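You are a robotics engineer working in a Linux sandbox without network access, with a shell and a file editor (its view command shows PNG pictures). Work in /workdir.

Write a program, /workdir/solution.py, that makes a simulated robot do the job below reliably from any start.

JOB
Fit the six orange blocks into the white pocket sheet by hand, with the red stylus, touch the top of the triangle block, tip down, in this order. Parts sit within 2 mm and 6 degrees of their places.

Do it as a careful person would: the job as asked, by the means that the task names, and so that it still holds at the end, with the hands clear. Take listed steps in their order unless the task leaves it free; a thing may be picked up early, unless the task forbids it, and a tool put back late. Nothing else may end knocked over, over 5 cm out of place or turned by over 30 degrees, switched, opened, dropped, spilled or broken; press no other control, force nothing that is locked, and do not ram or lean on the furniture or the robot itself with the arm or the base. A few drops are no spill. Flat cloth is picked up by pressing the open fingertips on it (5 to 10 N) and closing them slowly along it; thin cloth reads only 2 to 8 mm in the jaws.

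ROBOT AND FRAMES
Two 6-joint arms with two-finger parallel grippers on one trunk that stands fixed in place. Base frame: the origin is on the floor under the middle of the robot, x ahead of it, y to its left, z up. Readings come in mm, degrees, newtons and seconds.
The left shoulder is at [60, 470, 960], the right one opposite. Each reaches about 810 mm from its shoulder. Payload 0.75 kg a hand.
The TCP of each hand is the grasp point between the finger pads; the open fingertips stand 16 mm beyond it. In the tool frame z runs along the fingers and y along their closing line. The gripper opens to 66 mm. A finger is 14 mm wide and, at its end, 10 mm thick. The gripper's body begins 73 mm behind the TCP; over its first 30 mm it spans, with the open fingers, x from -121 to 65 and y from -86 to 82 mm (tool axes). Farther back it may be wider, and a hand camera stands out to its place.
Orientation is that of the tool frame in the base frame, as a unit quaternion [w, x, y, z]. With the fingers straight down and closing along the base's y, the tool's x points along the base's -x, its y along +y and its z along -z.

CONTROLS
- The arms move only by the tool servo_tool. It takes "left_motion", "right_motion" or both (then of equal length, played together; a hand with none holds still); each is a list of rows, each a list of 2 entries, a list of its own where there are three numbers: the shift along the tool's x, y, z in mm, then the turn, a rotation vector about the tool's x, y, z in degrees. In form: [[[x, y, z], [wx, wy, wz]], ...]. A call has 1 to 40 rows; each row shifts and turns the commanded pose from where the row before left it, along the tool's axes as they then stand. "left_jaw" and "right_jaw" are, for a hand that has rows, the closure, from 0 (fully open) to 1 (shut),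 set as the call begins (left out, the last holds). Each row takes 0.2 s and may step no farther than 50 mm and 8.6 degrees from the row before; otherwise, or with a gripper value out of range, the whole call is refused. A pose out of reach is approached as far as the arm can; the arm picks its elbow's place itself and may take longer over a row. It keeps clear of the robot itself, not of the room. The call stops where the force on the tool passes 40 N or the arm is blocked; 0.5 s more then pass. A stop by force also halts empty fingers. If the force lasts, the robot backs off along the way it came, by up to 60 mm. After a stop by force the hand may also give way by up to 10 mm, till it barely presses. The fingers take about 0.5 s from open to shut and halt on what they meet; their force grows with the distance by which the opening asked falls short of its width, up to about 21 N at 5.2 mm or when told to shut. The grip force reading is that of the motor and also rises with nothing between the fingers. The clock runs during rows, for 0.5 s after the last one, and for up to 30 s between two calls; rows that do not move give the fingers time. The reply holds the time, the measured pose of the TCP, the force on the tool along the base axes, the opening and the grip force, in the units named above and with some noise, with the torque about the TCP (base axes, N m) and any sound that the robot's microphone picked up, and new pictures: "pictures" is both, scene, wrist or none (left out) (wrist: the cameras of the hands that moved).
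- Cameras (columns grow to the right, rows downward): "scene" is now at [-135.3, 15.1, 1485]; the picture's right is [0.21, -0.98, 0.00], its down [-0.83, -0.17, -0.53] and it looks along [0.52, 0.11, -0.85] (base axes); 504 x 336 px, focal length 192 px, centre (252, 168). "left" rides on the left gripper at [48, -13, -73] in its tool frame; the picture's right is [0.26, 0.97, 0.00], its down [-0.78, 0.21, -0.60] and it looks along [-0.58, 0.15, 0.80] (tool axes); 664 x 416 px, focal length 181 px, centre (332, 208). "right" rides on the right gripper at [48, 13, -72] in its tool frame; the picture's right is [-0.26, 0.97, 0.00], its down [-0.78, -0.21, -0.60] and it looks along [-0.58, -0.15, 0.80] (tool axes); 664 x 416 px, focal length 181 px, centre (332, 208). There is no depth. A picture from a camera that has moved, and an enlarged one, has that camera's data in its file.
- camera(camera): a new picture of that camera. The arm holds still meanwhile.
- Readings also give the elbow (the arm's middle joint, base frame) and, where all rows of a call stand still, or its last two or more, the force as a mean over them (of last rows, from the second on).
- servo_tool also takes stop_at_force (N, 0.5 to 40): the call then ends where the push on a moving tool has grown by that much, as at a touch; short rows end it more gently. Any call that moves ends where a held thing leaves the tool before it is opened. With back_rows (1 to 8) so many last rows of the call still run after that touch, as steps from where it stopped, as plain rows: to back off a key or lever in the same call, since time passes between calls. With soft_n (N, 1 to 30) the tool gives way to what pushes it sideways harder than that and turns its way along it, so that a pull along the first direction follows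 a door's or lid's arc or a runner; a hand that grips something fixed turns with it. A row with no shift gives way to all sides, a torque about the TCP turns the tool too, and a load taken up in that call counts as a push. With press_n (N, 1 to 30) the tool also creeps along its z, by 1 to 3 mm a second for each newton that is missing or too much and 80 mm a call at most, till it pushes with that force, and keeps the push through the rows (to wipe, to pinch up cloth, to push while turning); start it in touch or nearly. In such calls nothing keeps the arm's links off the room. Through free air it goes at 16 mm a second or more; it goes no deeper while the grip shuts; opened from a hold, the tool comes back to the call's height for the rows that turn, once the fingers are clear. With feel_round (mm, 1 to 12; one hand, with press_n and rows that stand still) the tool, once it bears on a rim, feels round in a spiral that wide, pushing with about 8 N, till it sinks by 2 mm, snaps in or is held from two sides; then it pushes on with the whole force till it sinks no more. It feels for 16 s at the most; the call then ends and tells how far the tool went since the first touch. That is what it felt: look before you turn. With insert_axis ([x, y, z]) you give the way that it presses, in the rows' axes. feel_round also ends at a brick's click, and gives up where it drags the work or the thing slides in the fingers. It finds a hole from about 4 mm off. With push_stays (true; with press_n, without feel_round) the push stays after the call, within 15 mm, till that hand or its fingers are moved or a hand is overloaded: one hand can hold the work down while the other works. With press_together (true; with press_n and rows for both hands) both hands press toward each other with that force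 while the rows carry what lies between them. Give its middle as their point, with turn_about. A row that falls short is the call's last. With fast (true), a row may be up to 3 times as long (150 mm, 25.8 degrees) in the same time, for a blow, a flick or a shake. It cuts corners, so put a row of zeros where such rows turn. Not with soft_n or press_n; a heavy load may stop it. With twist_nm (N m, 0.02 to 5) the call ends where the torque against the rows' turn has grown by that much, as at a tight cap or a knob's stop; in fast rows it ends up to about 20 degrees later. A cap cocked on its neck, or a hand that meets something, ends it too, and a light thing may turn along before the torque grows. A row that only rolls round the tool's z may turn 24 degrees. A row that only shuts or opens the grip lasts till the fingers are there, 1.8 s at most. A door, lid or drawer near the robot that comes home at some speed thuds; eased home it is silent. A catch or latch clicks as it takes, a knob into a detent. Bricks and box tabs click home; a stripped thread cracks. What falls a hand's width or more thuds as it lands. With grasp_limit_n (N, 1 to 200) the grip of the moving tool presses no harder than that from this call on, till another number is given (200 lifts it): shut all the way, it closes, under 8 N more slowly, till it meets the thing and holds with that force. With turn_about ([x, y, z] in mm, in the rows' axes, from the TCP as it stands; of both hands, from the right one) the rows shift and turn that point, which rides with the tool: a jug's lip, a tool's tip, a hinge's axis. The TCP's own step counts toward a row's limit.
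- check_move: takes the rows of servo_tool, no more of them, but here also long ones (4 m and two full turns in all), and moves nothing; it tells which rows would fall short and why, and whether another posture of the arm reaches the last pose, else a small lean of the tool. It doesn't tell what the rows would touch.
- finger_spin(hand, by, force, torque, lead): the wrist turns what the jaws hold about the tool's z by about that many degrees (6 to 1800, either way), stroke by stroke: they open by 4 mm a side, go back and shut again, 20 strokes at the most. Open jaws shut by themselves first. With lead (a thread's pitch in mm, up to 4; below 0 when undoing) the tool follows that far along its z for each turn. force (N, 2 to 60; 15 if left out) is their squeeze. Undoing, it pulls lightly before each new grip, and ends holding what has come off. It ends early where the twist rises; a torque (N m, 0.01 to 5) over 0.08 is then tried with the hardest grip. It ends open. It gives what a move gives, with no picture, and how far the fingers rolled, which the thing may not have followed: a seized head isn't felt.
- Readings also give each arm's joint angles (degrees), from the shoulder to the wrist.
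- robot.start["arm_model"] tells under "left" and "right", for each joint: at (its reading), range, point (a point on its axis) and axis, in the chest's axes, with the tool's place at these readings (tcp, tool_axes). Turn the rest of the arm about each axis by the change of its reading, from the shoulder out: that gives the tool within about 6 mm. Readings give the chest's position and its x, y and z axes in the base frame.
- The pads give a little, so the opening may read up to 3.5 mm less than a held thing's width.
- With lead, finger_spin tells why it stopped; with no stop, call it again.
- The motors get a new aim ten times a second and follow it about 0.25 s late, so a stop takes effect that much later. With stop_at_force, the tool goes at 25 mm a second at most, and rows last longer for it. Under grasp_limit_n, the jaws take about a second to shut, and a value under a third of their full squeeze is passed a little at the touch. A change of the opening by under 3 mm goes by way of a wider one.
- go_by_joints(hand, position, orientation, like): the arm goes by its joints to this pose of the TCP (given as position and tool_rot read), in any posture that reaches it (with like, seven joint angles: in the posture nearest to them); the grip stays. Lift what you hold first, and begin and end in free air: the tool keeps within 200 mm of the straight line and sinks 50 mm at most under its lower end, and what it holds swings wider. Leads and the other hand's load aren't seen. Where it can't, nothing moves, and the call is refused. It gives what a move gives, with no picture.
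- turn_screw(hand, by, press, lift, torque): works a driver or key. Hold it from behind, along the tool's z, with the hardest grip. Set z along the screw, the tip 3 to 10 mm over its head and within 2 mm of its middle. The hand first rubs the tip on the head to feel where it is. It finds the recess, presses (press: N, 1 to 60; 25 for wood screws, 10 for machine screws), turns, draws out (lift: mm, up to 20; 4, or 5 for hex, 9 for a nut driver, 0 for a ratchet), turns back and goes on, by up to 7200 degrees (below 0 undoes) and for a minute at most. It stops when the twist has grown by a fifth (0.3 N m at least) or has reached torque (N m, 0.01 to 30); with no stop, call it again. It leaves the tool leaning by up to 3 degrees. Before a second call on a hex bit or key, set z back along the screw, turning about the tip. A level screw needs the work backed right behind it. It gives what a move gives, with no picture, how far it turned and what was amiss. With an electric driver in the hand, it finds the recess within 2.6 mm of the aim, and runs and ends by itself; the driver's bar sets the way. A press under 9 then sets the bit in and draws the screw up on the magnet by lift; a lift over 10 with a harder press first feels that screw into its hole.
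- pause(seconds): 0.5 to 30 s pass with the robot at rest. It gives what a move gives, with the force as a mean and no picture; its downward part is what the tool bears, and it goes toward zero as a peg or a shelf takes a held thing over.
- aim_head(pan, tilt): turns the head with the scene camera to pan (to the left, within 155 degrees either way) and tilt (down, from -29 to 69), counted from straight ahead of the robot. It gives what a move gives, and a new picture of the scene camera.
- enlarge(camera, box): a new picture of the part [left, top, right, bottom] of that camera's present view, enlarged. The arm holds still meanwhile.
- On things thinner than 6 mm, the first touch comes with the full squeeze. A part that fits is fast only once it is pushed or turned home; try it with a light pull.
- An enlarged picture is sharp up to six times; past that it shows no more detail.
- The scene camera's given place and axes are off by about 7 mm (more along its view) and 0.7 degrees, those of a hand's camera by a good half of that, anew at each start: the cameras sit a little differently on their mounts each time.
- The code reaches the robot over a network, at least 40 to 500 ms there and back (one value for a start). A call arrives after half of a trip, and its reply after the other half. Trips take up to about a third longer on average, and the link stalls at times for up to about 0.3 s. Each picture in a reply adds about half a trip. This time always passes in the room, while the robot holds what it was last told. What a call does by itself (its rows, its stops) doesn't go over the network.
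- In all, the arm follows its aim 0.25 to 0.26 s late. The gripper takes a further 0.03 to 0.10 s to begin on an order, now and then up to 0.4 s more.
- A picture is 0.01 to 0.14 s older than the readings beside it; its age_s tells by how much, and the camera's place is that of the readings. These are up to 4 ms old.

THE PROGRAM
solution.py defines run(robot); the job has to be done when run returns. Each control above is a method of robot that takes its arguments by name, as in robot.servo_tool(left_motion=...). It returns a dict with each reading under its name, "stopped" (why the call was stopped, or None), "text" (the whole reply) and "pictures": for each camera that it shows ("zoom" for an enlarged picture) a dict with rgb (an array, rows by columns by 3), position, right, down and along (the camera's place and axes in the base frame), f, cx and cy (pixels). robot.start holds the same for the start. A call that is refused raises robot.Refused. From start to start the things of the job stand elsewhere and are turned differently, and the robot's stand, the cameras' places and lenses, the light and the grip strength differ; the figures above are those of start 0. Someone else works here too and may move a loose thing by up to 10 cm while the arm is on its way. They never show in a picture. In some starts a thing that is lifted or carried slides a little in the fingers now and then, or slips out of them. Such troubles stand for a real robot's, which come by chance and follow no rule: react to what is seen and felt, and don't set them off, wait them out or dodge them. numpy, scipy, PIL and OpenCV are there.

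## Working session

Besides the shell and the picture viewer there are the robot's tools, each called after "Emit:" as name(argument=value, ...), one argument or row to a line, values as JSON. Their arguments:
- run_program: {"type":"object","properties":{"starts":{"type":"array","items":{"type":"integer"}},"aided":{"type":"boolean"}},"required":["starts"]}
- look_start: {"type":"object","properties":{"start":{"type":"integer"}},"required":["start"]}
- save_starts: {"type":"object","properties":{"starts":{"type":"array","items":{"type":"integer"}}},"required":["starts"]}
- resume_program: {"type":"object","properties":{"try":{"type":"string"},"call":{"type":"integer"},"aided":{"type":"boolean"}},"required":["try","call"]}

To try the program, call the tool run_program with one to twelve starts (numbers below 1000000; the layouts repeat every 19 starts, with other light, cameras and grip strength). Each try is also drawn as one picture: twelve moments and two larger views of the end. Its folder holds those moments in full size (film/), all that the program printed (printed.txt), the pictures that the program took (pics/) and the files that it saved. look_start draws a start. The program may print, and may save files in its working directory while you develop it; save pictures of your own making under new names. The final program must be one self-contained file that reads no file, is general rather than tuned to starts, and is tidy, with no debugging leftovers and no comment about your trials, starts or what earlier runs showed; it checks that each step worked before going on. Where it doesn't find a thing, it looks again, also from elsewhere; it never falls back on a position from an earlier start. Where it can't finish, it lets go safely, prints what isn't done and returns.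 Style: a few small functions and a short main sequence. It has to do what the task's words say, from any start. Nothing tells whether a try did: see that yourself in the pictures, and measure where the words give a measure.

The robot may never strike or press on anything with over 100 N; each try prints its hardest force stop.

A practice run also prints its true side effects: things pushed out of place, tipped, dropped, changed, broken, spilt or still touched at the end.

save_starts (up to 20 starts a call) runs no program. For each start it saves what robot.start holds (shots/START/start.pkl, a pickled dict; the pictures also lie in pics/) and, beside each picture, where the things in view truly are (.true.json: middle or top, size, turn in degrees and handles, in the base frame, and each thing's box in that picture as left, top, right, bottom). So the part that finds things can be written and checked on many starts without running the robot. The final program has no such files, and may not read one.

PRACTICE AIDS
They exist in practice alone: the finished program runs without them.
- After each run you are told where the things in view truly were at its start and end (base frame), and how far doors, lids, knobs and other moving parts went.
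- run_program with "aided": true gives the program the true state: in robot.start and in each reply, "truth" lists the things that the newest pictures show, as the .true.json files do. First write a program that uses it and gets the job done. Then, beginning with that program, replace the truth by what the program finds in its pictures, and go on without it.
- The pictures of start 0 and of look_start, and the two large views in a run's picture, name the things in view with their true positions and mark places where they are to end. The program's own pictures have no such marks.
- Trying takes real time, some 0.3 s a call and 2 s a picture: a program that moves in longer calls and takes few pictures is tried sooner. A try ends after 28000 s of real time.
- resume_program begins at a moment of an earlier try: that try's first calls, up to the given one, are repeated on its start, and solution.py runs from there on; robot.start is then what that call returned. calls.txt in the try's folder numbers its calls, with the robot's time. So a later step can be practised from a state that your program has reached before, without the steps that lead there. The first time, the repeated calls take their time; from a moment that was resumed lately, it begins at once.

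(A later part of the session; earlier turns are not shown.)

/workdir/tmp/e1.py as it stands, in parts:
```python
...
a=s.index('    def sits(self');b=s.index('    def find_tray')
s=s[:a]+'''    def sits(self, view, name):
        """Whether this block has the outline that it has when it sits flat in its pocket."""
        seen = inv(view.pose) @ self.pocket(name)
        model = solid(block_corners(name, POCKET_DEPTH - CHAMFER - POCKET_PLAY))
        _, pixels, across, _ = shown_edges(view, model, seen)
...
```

Emit:
run_program(
  starts=[81,82,83,84,85,86,87,88,89,90,93,94],
)

```text
start 81: the program ran to its end; ended at 493 s after 315 calls; force stops 0; side effects: none; picture: runs/042_start81/film.png
truly, at the start (base frame, mm): square block middle [446.0, -95.0, 763.0], turned -88.0 degrees; triangle block middle [515.0, -235.0, 759.0], turned 89.0 degrees; semicircle block middle [364.0, -11.0, 763.0], turned -73.0 degrees; pentagon block middle [452.0, -32.0, 763.0], turned -99.0 degrees; diamond block middle [376.0, -91.0, 763.0], turned -10.0 degrees; trapezoid block middle [562.0, -141.0, 759.0], turned 172.0 degrees; red stylus middle [575.0, -42.0, 808.0], turned -89.0 degrees; pocket sheet middle [455.0, 145.0, 756.0], turned -90.0 degrees; block tray middle [411.0, -93.0, 754.0], turned -94.0 degrees; carrying handle middle [619.0, 115.0, 789.0], turned to -0.0 degrees (shut 0.0, open 90.0); right latch lever middle [621.0, -45.0, 822.0], turned to -0.0 degrees (shut 0.0, open 110.0); left latch lever middle [621.0, 275.0, 822.0], turned to -0.0 degrees (shut 0.0, open 110.0); stylus stand middle [575.0, -42.0, 772.0], turned -89.0 degrees; left latch loop middle [621.0, 275.0, 809.0], turned to 0.0 degrees (shut 0.0, open 170.0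); power switch middle [623.0, -123.0, 805.0], turned to 12.0 degrees (shut -12.0, open 12.0)
truly, at the end (base frame, mm): square block middle [419.0, 215.0, 765.0], turned -123.0 degrees; triangle block middle [490.0, 140.0, 765.0], turned 174.0 degrees; semicircle block middle [492.0, 75.0, 765.0], turned -128.0 degrees; pentagon block middle [421.0, 76.0, 765.0], turned -70.0 degrees; diamond block middle [491.0, 215.0, 765.0], turned -37.0 degrees; trapezoid block middle [418.0, 145.0, 765.0], turned -62.0 degrees; red stylus middle [575.0, -42.0, 808.0], turned -91.0 degrees; left latch lever middle [621.0, 275.0, 822.0], turned to -0.0 degrees (shut 0.0, open 110.0); left latch loop middle [621.0, 275.0, 809.0], turned to 0.0 degrees (shut 0.0, open 170.0); touch pointer middle [635.0, -575.0, 755.0], turned -90.0 degrees; pocket sheet middle [455.0, 145.0, 756.0], turned -90.0 degrees
truly, parts that move: carrying handle turns from 0 (shut) to 90 (open) degrees: -0 at the start, -0 to -0 on the way, -0 at the end; right latch lever turns from 0 (shut) to 110 (open) degrees: -0 at the start, -0 to -0 on the way, -0 at the end; left latch lever turns from 0 (shut) to 110 (open) degrees: -0 at the start, -0 to -0 on the way, -0 at the end; left latch loop turns from 0 (shut) to 170 (open) degrees: 0 at the start, 0 to 0 on the way, 0 at the end; power switch turns from -12 (shut) to 12 (open) degrees: 12 at the start, 12 to 12 on the way, 12 at the end; right latch loop turns from 0 (shut) to 170 (open) degrees: 0 at the start, 0 to 0 on the way, 0 at the end; stop button rim turns from 0 (shut) to 50 (open) degrees: -0 at the start, -0 to -0 on the way, -0 at the end; emergency stop button slides from 0 (shut) to 4 (open) mm: -0 at the start, -0 to -0 on the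 way, -0 at the end
Done.

start 82: the program ran to its end; ended at 541 s after 330 calls; force stops 0; side effects: none; picture: runs/042_start82/film.png
truly, at the start (base frame, mm): square block middle [451.0, -95.0, 763.0], turned -108.0 degrees; triangle block middle [405.0, -157.0, 763.0], turned -99.0 degrees; semicircle block middle [403.0, -28.0, 763.0], turned -79.0 degrees; pentagon block middle [473.0, -29.0, 763.0], turned -96.0 degrees; diamond block middle [338.0, -69.0, 759.0], turned -129.0 degrees; trapezoid block middle [528.0, -239.0, 759.0], turned -143.0 degrees; red stylus middle [579.0, -82.0, 808.0], turned -88.0 degrees; block tray middle [435.0, -93.0, 754.0], turned -91.0 degrees; pocket sheet middle [455.0, 145.0, 756.0], turned -90.0 degrees; power switch middle [623.0, -123.0, 805.0], turned to 12.0 degrees (shut -12.0, open 12.0); stylus stand middle [579.0, -82.0, 772.0], turned -88.0 degrees; right latch lever middle [621.0, -45.0, 822.0], turned to -0.0 degrees (shut 0.0, open 110.0); right latch loop middle [621.0, -45.0, 809.0], turned to 0.0 degrees (shut 0.0, open 170.0); stop button rim middle [689.0, -146.0, 854.0], turned to -0.0 degrees (shut 0.0, open 50.0); emergency stop button middle [689.0, -146.0, 854.0], slid to -0.0 (shut 0.0, open 4.0); carrying handle middle [619.0, 115.0, 789.0], turned to -0.0 degrees (shut 0.0, open 90.0)
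truly, at the end (base frame, mm): square block middle [418.0, 216.0, 765.0], turned 57.0 degrees; triangle block middle [495.0, 149.0, 765.0], turned -66.0 degrees; semicircle block middle [492.0, 76.0, 765.0], turned -128.0 degrees; pentagon block middle [420.0, 77.0, 765.0], turned -70.0 degrees; diamond block middle [491.0, 216.0, 765.0], turned -38.0 degrees; trapezoid block middle [419.0, 147.0, 765.0], turned -62.0 degrees; red stylus middle [578.0, -82.0, 808.0], turned -82.0 degrees; left latch lever middle [621.0, 275.0, 822.0], turned to -0.0 degrees (shut 0.0, open 110.0); touch pointer middle [635.0, -575.0, 755.0], turned -90.0 degrees; left latch loop middle [621.0, 275.0, 809.0], turned to 0.0 degrees (shut 0.0, open 170.0); pocket sheet middle [454.0, 146.0, 756.0], turned -90.0 degrees
truly, parts that move: power switch turns from -12 (shut) to 12 (open) degrees: 12 at the start, 12 to 12 on the way, 12 at the end; right latch lever turns from 0 (shut) to 110 (open) degrees: -0 at the start, -0 to -0 on the way, -0 at the end; right latch loop turns from 0 (shut) to 170 (open) degrees: 0 at the start, 0 to 0 on the way, 0 at the end; stop button rim turns from 0 (shut) to 50 (open) degrees: -0 at the start, -0 to -0 on the way, -0 at the end; emergency stop button slides from 0 (shut) to 4 (open) mm: -0 at the start, -0 to -0 on the way, -0 at the end; carrying handle turns from 0 (shut) to 90 (open) degrees: -0 at the start, -0 to -0 on the way, -0 at the end; capture key slides from 0 (shut) to 3 (open) mm: -0 at the start, -0 to -0 on the way, -0 at the end; left latch lever turns from 0 (shut) to 110 (open) degrees: -0 at the start, -0 to -0 on the way, -0 at the end
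Done.

start 83: the program ran to its end; ended at 402 s after 260 calls; force stops 0; side effects: none; picture: runs/042_start83/film.png
truly, at the start (base frame, mm): square block middle [415.0, -45.0, 763.0], turned -84.0 degrees; triangle block middle [273.0, -14.0, 759.0], turned 29.0 degrees; semicircle block middle [346.0, 19.0, 763.0], turned -78.0 degrees; pentagon block middle [417.0, 19.0, 763.0], turned -95.0 degrees; diamond block middle [345.0, -45.0, 763.0], turned -6.0 degrees; trapezoid block middle [403.0, -213.0, 759.0], turned -138.0 degrees; red stylus middle [524.0, -28.0, 808.0], turned -90.0 degrees; pocket sheet middle [405.0, 195.0, 756.0], turned -90.0 degrees; block tray middle [380.0, -45.0, 754.0], turned -90.0 degrees; carrying handle middle [569.0, 165.0, 789.0], turned to -0.0 degrees (shut 0.0, open 90.0); right latch lever middle [571.0, 5.0, 822.0], turned to -0.0 degrees (shut 0.0, open 110.0); left latch lever middle [571.0, 325.0, 822.0], turned to -0.0 degrees (shut 0.0, open 110.0); right latch loop middle [571.0, 5.0, 809.0], turned to 0.0 degrees (shut 0.0, open 170.0); left latch loop middle [571.0, 325.0, 809.0], turned to 0.0 degrees (shut 0.0, open 170.0); power switch middle [573.0, -73.0, 805.0], turned to 12.0 degrees (shut -12.0, open 12.0); stylus stand middle [524.0, -29.0, 772.0], turned -90.0 degrees
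truly, at the end (base frame, mm): square block middle [368.0, 266.0, 765.0], turned 57.0 degrees; triangle block middle [436.0, 200.0, 765.0], turned 54.0 degrees; semicircle block middle [442.0, 126.0, 765.0], turned -128.0 degrees; pentagon block middle [371.0, 126.0, 765.0], turned -70.0 degrees; diamond block middle [440.0, 267.0, 765.0], turned -38.0 degrees; trapezoid block middle [368.0, 196.0, 765.0], turned -62.0 degrees; red stylus middle [525.0, -26.0, 808.0], turned -96.0 degrees; left latch lever middle [571.0, 325.0, 822.0], turned to -0.0 degrees (shut 0.0, open 110.0); left latch loop middle [571.0, 325.0, 809.0], turned to 0.0 degrees (shut 0.0, open 170.0); touch pointer middle [585.0, -525.0, 755.0], turned -90.0 degrees; pocket sheet middle [405.0, 196.0, 756.0], turned -90.0 degrees; memory stick middle [644.0, -423.0, 754.0], turned -82.0 degrees
truly, parts that move: carrying handle turns from 0 (shut) to 90 (open) degrees: -0 at the start, -0 to -0 on the way, -0 at the end; right latch lever turns from 0 (shut) to 110 (open) degrees: -0 at the start, -0 to -0 on the way, -0 at the end; left latch lever turns from 0 (shut) to 110 (open) degrees: -0 at the start, -0 to -0 on the way, -0 at the end; right latch loop turns from 0 (shut) to 170 (open) degrees: 0 at the start, 0 to 0 on the way, 0 at the end; left latch loop turns from 0 (shut) to 170 (open) degrees: 0 at the start, 0 to 0 on the way, 0 at the end; power switch turns from -12 (shut) to 12 (open) degrees: 12 at the start, 12 to 12 on the way, 12 at the end; stop button rim turns from 0 (shut) to 50 (open) degrees: -0 at the start, -0 to -0 on the way, -0 at the end; emergency stop button slides from 0 (shut) to 4 (open) mm: -0 at the start, -0 to -0 on the way, -0 at the end
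Done.

start 84: the program ran to its end; ended at 629 s after 328 calls; force stops 0; side effects: none; picture: runs/042_start84/film.png
truly, at the start (base frame, mm): square block middle [321.0, 15.0, 763.0], turned -80.0 degrees; triangle block middle [251.0, -174.0, 759.0], turned -49.0 degrees; semicircle block middle [249.0, 74.0, 763.0], turned -74.0 degrees; pentagon block middle [319.0, 78.0, 763.0], turned -91.0 degrees; diamond block middle [252.0, 10.0, 763.0], turned -2.0 degrees; trapezoid block middle [397.0, -153.0, 759.0], turned 7.0 degrees; red stylus middle [426.0, 5.0, 808.0], turned -81.0 degrees; left latch lever middle [471.0, 375.0, 822.0], turned to -0.0 degrees (shut 0.0, open 110.0); left latch loop middle [471.0, 375.0, 809.0], turned to 0.0 degrees (shut 0.0, open 170.0); carrying handle middle [469.0, 215.0, 789.0], turned to -0.0 degrees (shut 0.0, open 90.0); barrel plug middle [674.0, 372.0, 841.0], turned -93.0 degrees; red supply lead middle [685.0, 427.0, 859.0]; black supply lead middle [690.0, 426.0, 861.0]; block tray middle [286.0, 12.0, 754.0], turned -86.0 degrees; ribbon cable middle [721.0, 436.0, 869.0], turned to 0.0 degrees (shut -70.0, open 70.0); pocket sheet middle [305.0, 245.0, 756.0], turned -90.0 degrees
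truly, at the end (base frame, mm): square block middle [269.0, 312.0, 765.0], turned -33.0 degrees; triangle block middle [347.0, 246.0, 765.0], turned -66.0 degrees; semicircle block middle [343.0, 172.0, 765.0], turned -128.0 degrees; pentagon block middle [272.0, 174.0, 765.0], turned -70.0 degrees; diamond block middle [341.0, 313.0, 765.0], turned 142.0 degrees; trapezoid block middle [270.0, 242.0, 765.0], turned -62.0 degrees; red stylus middle [428.0, 4.0, 808.0], turned -85.0 degrees; left latch lever middle [471.0, 375.0, 822.0], turned to -0.0 degrees (shut 0.0, open 110.0); touch pointer middle [485.0, -475.0, 755.0], turned -90.0 degrees; pocket sheet middle [306.0, 242.0, 756.0], turned -90.0 degrees; carrying handle middle [469.0, 215.0, 789.0], turned to -0.0 degrees (shut 0.0, open 90.0); memory stick middle [544.0, -373.0, 754.0], turned -82.0 degrees; red supply lead middle [685.0, 427.0, 859.0]; black supply lead middle [690.0, 426.0, 861.0]; barrel plug middle [674.0, 372.0, 841.0], turned -93.0 degrees; vision keypad middle [550.0, -270.0, 762.0], turned -90.0 degrees
truly, parts that move: left latch lever turns from 0 (shut) to 110 (open) degrees: -0 at the start, -0 to -0 on the way, -0 at the end; left latch loop turns from 0 (shut) to 170 (open) degrees: 0 at the start, 0 to 0 on the way, 0 at the end; carrying handle turns from 0 (shut) to 90 (open) degrees: -0 at the start, -0 to -0 on the way, -0 at the end; ribbon cable turns from -70 (shut) to 70 (open) degrees: 0 at the start, 0 to 0 on the way, 0 at the end; power switch turns from -12 (shut) to 12 (open) degrees: 12 at the start, 12 to 12 on the way, 12 at the end; stop button rim turns from 0 (shut) to 50 (open) degrees: -0 at the start, -0 to -0 on the way, -0 at the end; emergency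 stop button slides from 0 (shut) to 4 (open) mm: -0 at the start, -0 to -0 on the way, -0 at the end; right latch lever turns from 0 (shut) to 110 (open) degrees: -0 at the start, -0 to -0 on the way, -0 at the end
Done.

start 85: the program ran to its end; ended at 671 s after 362 calls; force stops 0; side effects: none; picture: runs/042_start85/film.png
truly, at the start (base frame, mm): square block middle [465.0, -95.0, 763.0], turned -84.0 degrees; triangle block middle [359.0, -254.0, 759.0], turned 97.0 degrees; semicircle block middle [398.0, -45.0, 763.0], turned 95.0 degrees; pentagon block middle [467.0, -31.0, 763.0], turned -95.0 degrees; diamond block middle [340.0, -113.0, 759.0], turned -124.0 degrees; trapezoid block middle [584.0, -141.0, 759.0], turned 119.0 degrees; red stylus middle [558.0, -52.0, 808.0], turned -89.0 degrees; block tray middle [430.0, -95.0, 754.0], turned -90.0 degrees; pocket sheet middle [455.0, 145.0, 756.0], turned -90.0 degrees; power switch middle [623.0, -123.0, 805.0], turned to 12.0 degrees (shut -12.0, open 12.0); stylus stand middle [558.0, -52.0, 772.0], turned -89.0 degrees; right latch lever middle [621.0, -45.0, 822.0], turned to -0.0 degrees (shut 0.0, open 110.0); stop button rim middle [689.0, -146.0, 854.0], turned to -0.0 degrees (shut 0.0, open 50.0); emergency stop button middle [689.0, -146.0, 854.0], slid to -0.0 (shut 0.0, open 4.0); right latch loop middle [621.0, -45.0, 809.0], turned to 0.0 degrees (shut 0.0, open 170.0); keypad cord middle [682.0, -250.0, 760.0]
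truly, at the end (base frame, mm): square block middle [420.0, 214.0, 765.0], turned 57.0 degrees; triangle block middle [491.0, 139.0, 765.0], turned 174.0 degrees; semicircle block middle [492.0, 73.0, 765.0], turned -128.0 degrees; pentagon block middle [421.0, 75.0, 765.0], turned -70.0 degrees; diamond block middle [491.0, 214.0, 765.0], turned -37.0 degrees; trapezoid block middle [419.0, 144.0, 765.0], turned -62.0 degrees; red stylus middle [557.0, -51.0, 808.0], turned -86.0 degrees; left latch lever middle [621.0, 275.0, 822.0], turned to -0.0 degrees (shut 0.0, open 110.0); left latch loop middle [621.0, 275.0, 809.0], turned to 0.0 degrees (shut 0.0, open 170.0); touch pointer middle [635.0, -575.0, 755.0], turned -90.0 degrees
truly, parts that move: power switch turns from -12 (shut) to 12 (open) degrees: 12 at the start, 12 to 12 on the way, 12 at the end; right latch lever turns from 0 (shut) to 110 (open) degrees: -0 at the start, -0 to -0 on the way, -0 at the end; stop button rim turns from 0 (shut) to 50 (open) degrees: -0 at the start, -0 to -0 on the way, -0 at the end; emergency stop button slides from 0 (shut) to 4 (open) mm: -0 at the start, -0 to -0 on the way, -0 at the end; right latch loop turns from 0 (shut) to 170 (open) degrees: 0 at the start, 0 to 0 on the way, 0 at the end; left latch lever turns from 0 (shut) to 110 (open) degrees: -0 at the start, -0 to -0 on the way, -0 at the end; left latch loop turns from 0 (shut) to 170 (open) degrees: 0 at the start, 0 to 0 on the way, 0 at the end; carrying handle turns from 0 (shut) to 90 (open) degrees: -0 at the start, -0 to -0 on the way, -0 at the end
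Trouble: the semicircle block is not where it was seen
Done.

start 86: the program ran to its end; ended at 522 s after 343 calls; force stops 0; side effects: none; picture: runs/042_start86/film.png
truly, at the start (base frame, mm): square block middle [343.0, -83.0, 763.0], turned -82.0 degrees; triangle block middle [266.0, -272.0, 759.0], turned 46.0 degrees; semicircle block middle [272.0, -22.0, 763.0], turned -76.0 degrees; pentagon block middle [342.0, -19.0, 763.0], turned -93.0 degrees; diamond block middle [253.0, -137.0, 763.0], turned 79.0 degrees; trapezoid block middle [432.0, -195.0, 759.0], turned 128.0 degrees; red stylus middle [478.0, -82.0, 808.0], turned -93.0 degrees; stop button rim middle [589.0, -146.0, 854.0], turned to -0.0 degrees (shut 0.0, open 50.0); emergency stop button middle [589.0, -146.0, 854.0], slid to -0.0 (shut 0.0, open 4.0); pocket sheet middle [355.0, 145.0, 756.0], turned -90.0 degrees; block tray middle [308.0, -85.0, 754.0], turned -88.0 degrees; stylus stand middle [478.0, -82.0, 772.0], turned -93.0 degrees; carrying handle middle [519.0, 115.0, 789.0], turned to -0.0 degrees (shut 0.0, open 90.0); keypad cord middle [582.0, -250.0, 760.0]; capture key middle [586.0, -319.0, 776.0], slid to -0.0 (shut 0.0, open 3.0); teach key middle [586.0, -353.0, 776.0], slid to -0.0 (shut 0.0, open 3.0)
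truly, at the end (base frame, mm): square block middle [321.0, 212.0, 765.0], turned -123.0 degrees; triangle block middle [388.0, 146.0, 765.0], turned 54.0 degrees; semicircle block middle [394.0, 71.0, 765.0], turned -129.0 degrees; pentagon block middle [323.0, 73.0, 765.0], turned -70.0 degrees; diamond block middle [392.0, 213.0, 765.0], turned 142.0 degrees; trapezoid block middle [321.0, 142.0, 765.0], turned -62.0 degrees; red stylus middle [480.0, -83.0, 808.0], turned -97.0 degrees; left latch lever middle [521.0, 275.0, 822.0], turned to -0.0 degrees (shut 0.0, open 110.0); left latch loop middle [521.0, 275.0, 809.0], turned to 0.0 degrees (shut 0.0, open 170.0); touch pointer middle [535.0, -575.0, 755.0], turned -90.0 degrees; save key middle [586.0, -421.0, 776.0], slid to -0.0 (shut 0.0, open 3.0); memory stick middle [594.0, -473.0, 754.0], turned -82.0 degrees; capture key middle [586.0, -319.0, 776.0], slid to -0.0 (shut 0.0, open 3.0); vision keypad middle [600.0, -370.0, 762.0], turned -90.0 degrees; pocket sheet middle [357.0, 142.0, 756.0], turned -90.0 degrees; keypad cord middle [582.0, -250.0, 760.0]
truly, parts that move: stop button rim turns from 0 (shut) to 50 (open) degrees: -0 at the start, -0 to -0 on the way, -0 at the end; emergency stop button slides from 0 (shut) to 4 (open) mm: -0 at the start, -0 to -0 on the way, -0 at the end; carrying handle turns from 0 (shut) to 90 (open) degrees: -0 at the start, -0 to -0 on the way, -0 at the end; capture key slides from 0 (shut) to 3 (open) mm: -0 at the start, -0 to -0 on the way, -0 at the end; teach key slides from 0 (shut) to 3 (open) mm: -0 at the start, -0 to -0 on the way, -0 at the end; left latch lever turns from 0 (shut) to 110 (open) degrees: -0 at the start, -0 to -0 on the way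, -0 at the end; left latch loop turns from 0 (shut) to 170 (open) degrees: 0 at the start, 0 to 0 on the way, 0 at the end; save key slides from 0 (shut) to 3 (open) mm: -0 at the start, -0 to -0 on the way, -0 at the end
Done.

start 87: the program ran to its end; ended at 632 s after 343 calls; force stops 0; side effects: none; picture: runs/042_start87/film.png
truly, at the start (base frame, mm): square block middle [465.0, -95.0, 763.0], turned -84.0 degrees; triangle block middle [431.0, -276.0, 759.0], turned -35.0 degrees; semicircle block middle [329.0, -20.0, 759.0], turned -7.0 degrees; pentagon block middle [467.0, -31.0, 763.0], turned -95.0 degrees; diamond block middle [395.0, -95.0, 763.0], turned -6.0 degrees; trapezoid block middle [542.0, -256.0, 759.0], turned -144.0 degrees; red stylus middle [569.0, -48.0, 808.0], turned -77.0 degrees; pocket sheet middle [455.0, 145.0, 756.0], turned -90.0 degrees; block tray middle [430.0, -95.0, 754.0], turned -90.0 degrees; carrying handle middle [619.0, 115.0, 789.0], turned to -0.0 degrees (shut 0.0, open 90.0); right latch lever middle [621.0, -45.0, 822.0], turned to -0.0 degrees (shut 0.0, open 110.0); stylus stand middle [569.0, -48.0, 772.0], turned -77.0 degrees; right latch loop middle [621.0, -45.0, 809.0], turned to 0.0 degrees (shut 0.0, open 170.0); left latch lever middle [621.0, 275.0, 822.0], turned to -0.0 degrees (shut 0.0, open 110.0); left latch loop middle [621.0, 275.0, 809.0], turned to 0.0 degrees (shut 0.0, open 170.0); power switch middle [623.0, -123.0, 805.0], turned to 12.0 degrees (shut -12.0, open 12.0)
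truly, at the end (base frame, mm): square block middle [424.0, 217.0, 765.0], turned 146.0 degrees; triangle block middle [490.0, 149.0, 765.0], turned 53.0 degrees; semicircle block middle [495.0, 75.0, 765.0], turned -129.0 degrees; pentagon block middle [423.0, 77.0, 765.0], turned -71.0 degrees; diamond block middle [496.0, 216.0, 765.0], turned -38.0 degrees; trapezoid block middle [423.0, 147.0, 765.0], turned -63.0 degrees; red stylus middle [570.0, -49.0, 808.0], turned -76.0 degrees; left latch lever middle [621.0, 275.0, 822.0], turned to -0.0 degrees (shut 0.0, open 110.0); left latch loop middle [621.0, 275.0, 809.0], turned to 0.0 degrees (shut 0.0, open 170.0); touch pointer middle [635.0, -575.0, 755.0], turned -90.0 degrees
truly, parts that move: carrying handle turns from 0 (shut) to 90 (open) degrees: -0 at the start, -0 to -0 on the way, -0 at the end; right latch lever turns from 0 (shut) to 110 (open) degrees: -0 at the start, -0 to -0 on the way, -0 at the end; right latch loop turns from 0 (shut) to 170 (open) degrees: 0 at the start, 0 to 0 on the way, 0 at the end; left latch lever turns from 0 (shut) to 110 (open) degrees: -0 at the start, -0 to -0 on the way, -0 at the end; left latch loop turns from 0 (shut) to 170 (open) degrees: 0 at the start, 0 to 0 on the way, 0 at the end; power switch turns from -12 (shut) to 12 (open) degrees: 12 at the start, 12 to 12 on the way, 12 at the end; stop button rim turns from 0 (shut) to 50 (open) degrees: -0 at the start, -0 to -0 on the way, -0 at the end; emergency stop button slides from 0 (shut) to 4 (open) mm: -0 at the start, -0 to -0 on the way, -0 at the end
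Trouble: the left arm fell short: stopped in row 7 (left hand): the held thing left the tool; the commanded pose is now the measured one
Done.

start 88: the program ran to its end; ended at 534 s after 275 calls; force stops 0; side effects: none; picture: runs/042_start88/film.png
truly, at the start (base frame, mm): square block middle [465.0, -45.0, 763.0], turned -84.0 degrees; triangle block middle [325.0, -140.0, 759.0], turned 9.0 degrees; semicircle block middle [412.0, 12.0, 763.0], turned 83.0 degrees; pentagon block middle [467.0, 19.0, 763.0], turned -95.0 degrees; diamond block middle [333.0, -26.0, 759.0], turned 38.0 degrees; trapezoid block middle [463.0, -165.0, 759.0], turned 39.0 degrees; red stylus middle [562.0, 12.0, 808.0], turned -96.0 degrees; pocket sheet middle [455.0, 195.0, 756.0], turned -90.0 degrees; block tray middle [430.0, -45.0, 754.0], turned -90.0 degrees; carrying handle middle [619.0, 165.0, 789.0], turned to -0.0 degrees (shut 0.0, open 90.0); stylus stand middle [562.0, 12.0, 772.0], turned -96.0 degrees; right latch lever middle [621.0, 5.0, 822.0], turned to -0.0 degrees (shut 0.0, open 110.0); left latch lever middle [621.0, 325.0, 822.0], turned to -0.0 degrees (shut 0.0, open 110.0); right latch loop middle [621.0, 5.0, 809.0], turned to 0.0 degrees (shut 0.0, open 170.0); left latch loop middle [621.0, 325.0, 809.0], turned to 0.0 degrees (shut 0.0, open 170.0); power switch middle [623.0, -73.0, 805.0], turned to 12.0 degrees (shut -12.0, open 12.0)
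truly, at the end (base frame, mm): square block middle [421.0, 268.0, 765.0], turned 57.0 degrees; triangle block middle [488.0, 202.0, 765.0], turned 54.0 degrees; semicircle block middle [494.0, 128.0, 765.0], turned -128.0 degrees; pentagon block middle [423.0, 129.0, 765.0], turned -70.0 degrees; diamond block middle [493.0, 269.0, 765.0], turned -38.0 degrees; trapezoid block middle [421.0, 199.0, 765.0], turned -62.0 degrees; red stylus middle [565.0, 12.0, 808.0], turned -96.0 degrees; left latch lever middle [621.0, 325.0, 822.0], turned to -0.0 degrees (shut 0.0, open 110.0); left latch loop middle [621.0, 325.0, 809.0], turned to 0.0 degrees (shut 0.0, open 170.0); pocket sheet middle [457.0, 198.0, 756.0], turned -90.0 degrees; touch pointer middle [635.0, -525.0, 755.0], turned -90.0 degrees
truly, parts that move: carrying handle turns from 0 (shut) to 90 (open) degrees: -0 at the start, -0 to -0 on the way, -0 at the end; right latch lever turns from 0 (shut) to 110 (open) degrees: -0 at the start, -0 to -0 on the way, -0 at the end; left latch lever turns from 0 (shut) to 110 (open) degrees: -0 at the start, -0 to -0 on the way, -0 at the end; right latch loop turns from 0 (shut) to 170 (open) degrees: 0 at the start, 0 to 0 on the way, 0 at the end; left latch loop turns from 0 (shut) to 170 (open) degrees: 0 at the start, 0 to 0 on the way, 0 at the end; power switch turns from -12 (shut) to 12 (open) degrees: 12 at the start, 12 to 12 on the way, 12 at the end; stop button rim turns from 0 (shut) to 50 (open) degrees: -0 at the start, -0 to -0 on the way, -0 at the end; emergency stop button slides from 0 (shut) to 4 (open) mm: -0 at the start, -0 to -0 on the way, -0 at the end
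Done.

start 89: the program ran to its end; ended at 501 s after 301 calls; force stops 0; side effects: none; picture: runs/042_start89/film.png
truly, at the start (base frame, mm): square block middle [365.0, -95.0, 763.0], turned -84.0 degrees; triangle block middle [247.0, -206.0, 759.0], turned -23.0 degrees; semicircle block middle [240.0, -15.0, 759.0], turned -102.0 degrees; pentagon block middle [355.0, -38.0, 763.0], turned -164.0 degrees; diamond block middle [295.0, -95.0, 763.0], turned -6.0 degrees; trapezoid block middle [444.0, -219.0, 759.0], turned -149.0 degrees; red stylus middle [484.0, -68.0, 808.0], turned -119.0 degrees; pocket sheet middle [355.0, 145.0, 756.0], turned -90.0 degrees; carrying handle middle [519.0, 115.0, 789.0], turned to -0.0 degrees (shut 0.0, open 90.0); right latch lever middle [521.0, -45.0, 822.0], turned to -0.0 degrees (shut 0.0, open 110.0); left latch lever middle [521.0, 275.0, 822.0], turned to -0.0 degrees (shut 0.0, open 110.0); power switch middle [523.0, -123.0, 805.0], turned to 12.0 degrees (shut -12.0, open 12.0); left latch loop middle [521.0, 275.0, 809.0], turned to 0.0 degrees (shut 0.0, open 170.0); stop button rim middle [589.0, -146.0, 854.0], turned to -0.0 degrees (shut 0.0, open 50.0); emergency stop button middle [589.0, -146.0, 854.0], slid to -0.0 (shut 0.0, open 4.0); block tray middle [330.0, -95.0, 754.0], turned -90.0 degrees
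truly, at the end (base frame, mm): square block middle [320.0, 216.0, 765.0], turned -123.0 degrees; triangle block middle [386.0, 148.0, 765.0], turned 54.0 degrees; semicircle block middle [393.0, 75.0, 765.0], turned -128.0 degrees; pentagon block middle [321.0, 74.0, 765.0], turned -142.0 degrees; diamond block middle [392.0, 216.0, 765.0], turned -38.0 degrees; trapezoid block middle [320.0, 145.0, 765.0], turned -62.0 degrees; red stylus middle [483.0, -68.0, 808.0], turned -119.0 degrees; left latch lever middle [521.0, 275.0, 822.0], turned to -0.0 degrees (shut 0.0, open 110.0); left latch loop middle [521.0, 275.0, 809.0], turned to 0.0 degrees (shut 0.0, open 170.0); touch pointer middle [535.0, -575.0, 755.0], turned -90.0 degrees; memory stick middle [594.0, -473.0, 754.0], turned -82.0 degrees; vision keypad middle [600.0, -370.0, 762.0], turned -90.0 degrees; pocket sheet middle [355.0, 145.0, 756.0], turned -90.0 degrees
truly, parts that move: carrying handle turns from 0 (shut) to 90 (open) degrees: -0 at the start, -0 to -0 on the way, -0 at the end; right latch lever turns from 0 (shut) to 110 (open) degrees: -0 at the start, -0 to -0 on the way, -0 at the end; left latch lever turns from 0 (shut) to 110 (open) degrees: -0 at the start, -0 to -0 on the way, -0 at the end; power switch turns from -12 (shut) to 12 (open) degrees: 12 at the start, 12 to 12 on the way, 12 at the end; left latch loop turns from 0 (shut) to 170 (open) degrees: 0 at the start, 0 to 0 on the way, 0 at the end; stop button rim turns from 0 (shut) to 50 (open) degrees: -0 at the start, -0 to -0 on the way, -0 at the end; emergency stop button slides from 0 (shut) to 4 (open) mm: -0 at the start, -0 to -0 on the way, -0 at the end; calibrate key slides from 0 (shut) to 3 (open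) mm: -0 at the start, -0 to -0 on the way, -0 at the end
Trouble: the trapezoid block is not where it was seen
Done.

start 90: the program ran to its end; ended at 602 s after 367 calls; force stops 0; side effects: none; picture: runs/042_start90/film.png
truly, at the start (base frame, mm): square block middle [465.0, -195.0, 763.0], turned -84.0 degrees; triangle block middle [409.0, -221.0, 763.0], turned -83.0 degrees; semicircle block middle [332.0, -101.0, 759.0], turned 91.0 degrees; pentagon block middle [436.0, -129.0, 763.0], turned 33.0 degrees; diamond block middle [334.0, -185.0, 759.0], turned 96.0 degrees; trapezoid block middle [547.0, -306.0, 759.0], turned -171.0 degrees; pocket sheet middle [455.0, 45.0, 756.0], turned -90.0 degrees; left latch lever middle [621.0, 175.0, 822.0], turned to -0.0 degrees (shut 0.0, open 110.0); carrying handle middle [619.0, 15.0, 789.0], turned to -0.0 degrees (shut 0.0, open 90.0); left latch loop middle [621.0, 175.0, 809.0], turned to 0.0 degrees (shut 0.0, open 170.0); block tray middle [430.0, -195.0, 754.0], turned -90.0 degrees; stylus stand middle [563.0, -204.0, 772.0], turned -88.0 degrees; capture key middle [686.0, -419.0, 776.0], slid to -0.0 (shut 0.0, open 3.0); teach key middle [686.0, -453.0, 776.0], slid to -0.0 (shut 0.0, open 3.0); keypad cord middle [682.0, -350.0, 760.0]; calibrate key middle [686.0, -487.0, 776.0], slid to -0.0 (shut 0.0, open 3.0)
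truly, at the end (base frame, mm): square block middle [419.0, 115.0, 765.0], turned -123.0 degrees; triangle block middle [487.0, 47.0, 765.0], turned 54.0 degrees; semicircle block middle [492.0, -26.0, 765.0], turned -128.0 degrees; pentagon block middle [418.0, -25.0, 765.0], turned 75.0 degrees; diamond block middle [491.0, 115.0, 765.0], turned 142.0 degrees; trapezoid block middle [419.0, 45.0, 765.0], turned -61.0 degrees; red stylus middle [563.0, -203.0, 808.0], turned -97.0 degrees; block tray middle [425.0, -194.0, 754.0], turned -89.0 degrees
truly, parts that move: left latch lever turns from 0 (shut) to 110 (open) degrees: -0 at the start, -0 to -0 on the way, -0 at the end; carrying handle turns from 0 (shut) to 90 (open) degrees: -0 at the start, -0 to -0 on the way, -0 at the end; left latch loop turns from 0 (shut) to 170 (open) degrees: 0 at the start, 0 to 0 on the way, 0 at the end; capture key slides from 0 (shut) to 3 (open) mm: -0 at the start, -0 to -0 on the way, -0 at the end; teach key slides from 0 (shut) to 3 (open) mm: -0 at the start, -0 to -0 on the way, -0 at the end; calibrate key slides from 0 (shut) to 3 (open) mm: -0 at the start, -0 to -0 on the way, -0 at the end; right latch lever turns from 0 (shut) to 110 (open) degrees: -0 at the start, -0 to -0 on the way, -0 at the end; right latch loop turns from 0 (shut) to 170 (open) degrees: 0 at the start, 0 to 0 on the way, 0 at the end
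Done.

start 93: the program ran to its end; ended at 566 s after 357 calls; force stops 0; side effects: none; picture: runs/042_start93/film.png
truly, at the start (base frame, mm): square block middle [515.0, -95.0, 763.0], turned -84.0 degrees; triangle block middle [496.0, -256.0, 759.0], turned -47.0 degrees; semicircle block middle [380.0, -83.0, 759.0], turned -88.0 degrees; pentagon block middle [517.0, -31.0, 763.0], turned -95.0 degrees; diamond block middle [466.0, -99.0, 763.0], turned -96.0 degrees; trapezoid block middle [624.0, -142.0, 759.0], turned -146.0 degrees; red stylus middle [599.0, -76.0, 808.0], turned -94.0 degrees; pocket sheet middle [505.0, 145.0, 756.0], turned -90.0 degrees; block tray middle [480.0, -95.0, 754.0], turned -90.0 degrees; stylus stand middle [599.0, -77.0, 772.0], turned -94.0 degrees; carrying handle middle [669.0, 115.0, 789.0], turned to -0.0 degrees (shut 0.0, open 90.0); right latch lever middle [671.0, -45.0, 822.0], turned to -0.0 degrees (shut 0.0, open 110.0); right latch loop middle [671.0, -45.0, 809.0], turned to 0.0 degrees (shut 0.0, open 170.0); left latch lever middle [671.0, 275.0, 822.0], turned to -0.0 degrees (shut 0.0, open 110.0); left latch loop middle [671.0, 275.0, 809.0], turned to 0.0 degrees (shut 0.0, open 170.0); power switch middle [673.0, -123.0, 805.0], turned to 12.0 degrees (shut -12.0, open 12.0)
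truly, at the end (base frame, mm): square block middle [471.0, 214.0, 765.0], turned 148.0 degrees; triangle block middle [549.0, 147.0, 765.0], turned -65.0 degrees; semicircle block middle [527.0, 85.0, 773.0], turned -145.0 degrees; pentagon block middle [474.0, 75.0, 765.0], turned -69.0 degrees; diamond block middle [543.0, 214.0, 765.0], turned -37.0 degrees; trapezoid block middle [472.0, 144.0, 765.0], turned -62.0 degrees; red stylus middle [599.0, -76.0, 808.0], turned -94.0 degrees
truly, parts that move: carrying handle turns from 0 (shut) to 90 (open) degrees: -0 at the start, -0 to -0 on the way, -0 at the end; right latch lever turns from 0 (shut) to 110 (open) degrees: -0 at the start, -0 to -0 on the way, -0 at the end; right latch loop turns from 0 (shut) to 170 (open) degrees: 0 at the start, 0 to 0 on the way, 0 at the end; left latch lever turns from 0 (shut) to 110 (open) degrees: -0 at the start, -0 to -0 on the way, -0 at the end; left latch loop turns from 0 (shut) to 170 (open) degrees: 0 at the start, 0 to 0 on the way, 0 at the end; power switch turns from -12 (shut) to 12 (open) degrees: 12 at the start, 12 to 12 on the way, 12 at the end; stop button rim turns from 0 (shut) to 50 (open) degrees: -0 at the start, -0 to -0 on the way, -0 at the end; emergency stop button slides from 0 (shut) to 4 (open) mm: -0 at the start, -0 to -0 on the way, -0 at the end
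Trouble: the semicircle is not in the fingers
Trouble: the left arm fell short: stopped in row 7 (left hand): the held thing left the tool; the commanded pose is now the measured one
Trouble: nothing that is left can be seen and reached
Not done: fit the semicircle block, touch the triangle block

start 94: the program ran to its end; ended at 652 s after 376 calls; force stops 0; side effects: none; picture: runs/042_start94/film.png
truly, at the start (base frame, mm): square block middle [519.0, -177.0, 763.0], turned 107.0 degrees; triangle block middle [439.0, -285.0, 759.0], turned 93.0 degrees; semicircle block middle [446.0, -81.0, 763.0], turned -78.0 degrees; pentagon block middle [517.0, -81.0, 763.0], turned -95.0 degrees; diamond block middle [445.0, -145.0, 763.0], turned -6.0 degrees; trapezoid block middle [614.0, -250.0, 759.0], turned 80.0 degrees; red stylus middle [622.0, -125.0, 808.0], turned -71.0 degrees; block tray middle [480.0, -145.0, 754.0], turned -90.0 degrees; pocket sheet middle [505.0, 95.0, 756.0], turned -90.0 degrees; stylus stand middle [622.0, -125.0, 772.0], turned -71.0 degrees; stop button rim middle [739.0, -196.0, 854.0], turned to -0.0 degrees (shut 0.0, open 50.0); capture key middle [736.0, -369.0, 776.0], slid to -0.0 (shut 0.0, open 3.0); teach key middle [736.0, -403.0, 776.0], slid to -0.0 (shut 0.0, open 3.0); right latch lever middle [671.0, -95.0, 822.0], turned to -0.0 degrees (shut 0.0, open 110.0); keypad cord middle [732.0, -300.0, 760.0]; calibrate key middle [736.0, -437.0, 776.0], slid to -0.0 (shut 0.0, open 3.0)
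truly, at the end (base frame, mm): square block middle [472.0, 164.0, 765.0], turned 146.0 degrees; triangle block middle [539.0, 97.0, 765.0], turned 53.0 degrees; semicircle block middle [543.0, 22.0, 765.0], turned -129.0 degrees; pentagon block middle [472.0, 24.0, 765.0], turned -71.0 degrees; diamond block middle [544.0, 163.0, 765.0], turned -38.0 degrees; trapezoid block middle [472.0, 94.0, 765.0], turned -63.0 degrees; red stylus middle [621.0, -126.0, 808.0], turned -82.0 degrees
truly, parts that move: stop button rim turns from 0 (shut) to 50 (open) degrees: -0 at the start, -0 to -0 on the way, -0 at the end; capture key slides from 0 (shut) to 3 (open) mm: -0 at the start, -0 to -0 on the way, -0 at the end; teach key slides from 0 (shut) to 3 (open) mm: -0 at the start, -0 to -0 on the way, -0 at the end; right latch lever turns from 0 (shut) to 110 (open) degrees: -0 at the start, -0 to -0 on the way, -0 at the end; calibrate key slides from 0 (shut) to 3 (open) mm: -0 at the start, -0 to -0 on the way, -0 at the end; right latch loop turns from 0 (shut) to 170 (open) degrees: 0 at the start, 0 to 0 on the way, 0 at the end; left latch lever turns from 0 (shut) to 110 (open) degrees: -0 at the start, -0 to -0 on the way, -0 at the end; carrying handle turns from 0 (shut) to 90 (open) degrees: -0 at the start, -0 to -0 on the way, -0 at the end
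Done.
```

```bash
cd /workdir; ls runs/042_start93 runs/042_start93/pics | head -12; cat runs/042_start93/printed.txt; tail -62 runs/042_start93/calls.txt | cut -c1-110; cat tmp/g.py
```

```text
runs/042_start93:
calls.txt
film
film.png
pics
printed.txt
solution.py

runs/042_start93/pics:
000_left.json
000_left.png
000_right.json
Trouble: the semicircle is not in the fingers
Trouble: the left arm fell short: stopped in row 7 (left hand): the held thing left the tool; the commanded pose is now the measured one
Trouble: nothing that is left can be seen and reached
Not done: fit the semicircle block, touch the triangle block
296 459.2 s servo_tool
297 461.0 s servo_tool
298 462.3 s servo_tool
299 463.5 s servo_tool
300 467.4 s servo_tool
301 468.1 s go_by_joints
302 469.2 s aim_head
303 469.3 s enlarge
304 469.8 s enlarge
305 470.1 s enlarge
306 482.4 s servo_tool
307 487.1 s servo_tool
308 487.1 s enlarge
309 489.3 s servo_tool
310 489.4 s enlarge
311 491.6 s servo_tool
312 493.4 s servo_tool
313 495.4 s servo_tool
314 497.4 s servo_tool
315 499.4 s servo_tool
316 500.8 s servo_tool
317 500.8 s enlarge
318 502.0 s servo_tool
319 502.8 s servo_tool
320 504.7 s servo_tool
321 506.7 s servo_tool
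322 508.7 s servo_tool
323 510.1 s servo_tool
324 511.2 s servo_tool
325 515.9 s servo_tool
326 516.7 s go_by_joints
327 517.7 s aim_head
328 517.9 s enlarge
329 518.3 s enlarge
330 518.5 s enlarge
331 530.7 s servo_tool
332 535.4 s servo_tool
333 535.5 s enlarge
334 537.7 s servo_tool
335 537.8 s enlarge
336 540.0 s servo_tool
337 541.8 s servo_tool
338 543.1 s servo_tool
339 543.2 s enlarge
340 544.7 s servo_tool
341 547.7 s servo_tool
342 547.7 s enlarge
343 548.0 s enlarge
344 550.3 s servo_tool
345 550.3 s enlarge
346 550.6 s enlarge
347 552.9 s servo_tool
348 555.0 s servo_tool
349 555.8 s go_by_joints
350 557.6 s servo_tool
351 559.0 s servo_tool
352 563.0 s servo_tool
353 563.8 s go_by_joints
354 564.8 s aim_head
355 564.9 s enlarge
356 565.4 s enlarge
357 566.0 s enlarge
import sys,pickle,cv2,glob,numpy as np
# g.py RUN cols width calls...  -> raw pictures montage
run=glob.glob('/workdir/runs/%s*'%sys.argv[1])[0];start,calls=pickle.load(open(run+'/calls.pkl','rb'))
cols,w=int(sys.argv[2]),int(sys.argv[3]);ims=[]
for n in sys.argv[4:]:
    p=list(calls[int(n)-1][2]['pictures'].values())[0];im=cv2.imdecode(p['rgb'],1)[...,::-1]
    im=np.ascontiguousarray(cv2.resize(im,(w,int(w*.63)),interpolation=cv2.INTER_CUBIC));cv2.putText(im,n,(4,14),0,.5,(0,255,255),1);ims.append(im)
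while len(ims)%cols:ims.append(ims[0]*0)
cv2.imwrite('/workdir/tmp/a.png',np.vstack([np.hstack(ims[i:i+cols]) for i in range(0,len(ims),cols)]))
```

```bash
cd /workdir; ls runs/042_start93/pics/*.png | tail -22 | xargs -n1 basename | tr '\n' ' '; cat > tmp/h.py <<'E'
import sys,cv2,glob,numpy as np
# h.py RUN cols width lastN [skip] -> montage of the program's last pictures
run=glob.glob('/workdir/runs/%s*'%sys.argv[1])[0];fs=sorted(glob.glob(run+'/pics/*.png'))
cols,w=int(sys.argv[2]),int(sys.argv[3]);ims=[]
for k in sys.argv[4:]:
    f=fs[-int(k)];im=cv2.resize(cv2.imread(f),(w,int(w*.63)),interpolation=cv2.INTER_CUBIC);cv2.putText(im,f.split('/')[-1][:-4]+' -'+k,(4,14),0,.5,(0,255,255),1);ims.append(im)
while len(ims)%cols:ims.append(ims[0]*0)
cv2.imwrite('/workdir/tmp/a.png',np.vstack([np.hstack(ims[i:i+cols]) for i in range(0,len(ims),cols)]))
E
python3 tmp/h.py 042_start93 3 440 18 17 16 13 11 10 9 8 7 5 3 2
```

```text
339_scene.png 340_zoom.png 341_zoom.png 342_zoom.png 345_zoom.png 347_zoom.png 355_zoom.png 365_scene.png 366_zoom.png 367_zoom.png 368_zoom.png 371_zoom.png 373_zoom.png 377_zoom.png 381_zoom.png 382_zoom.png 384_zoom.png 385_zoom.png 393_scene.png 394_zoom.png 395_zoom.png 396_zoom.png 
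```

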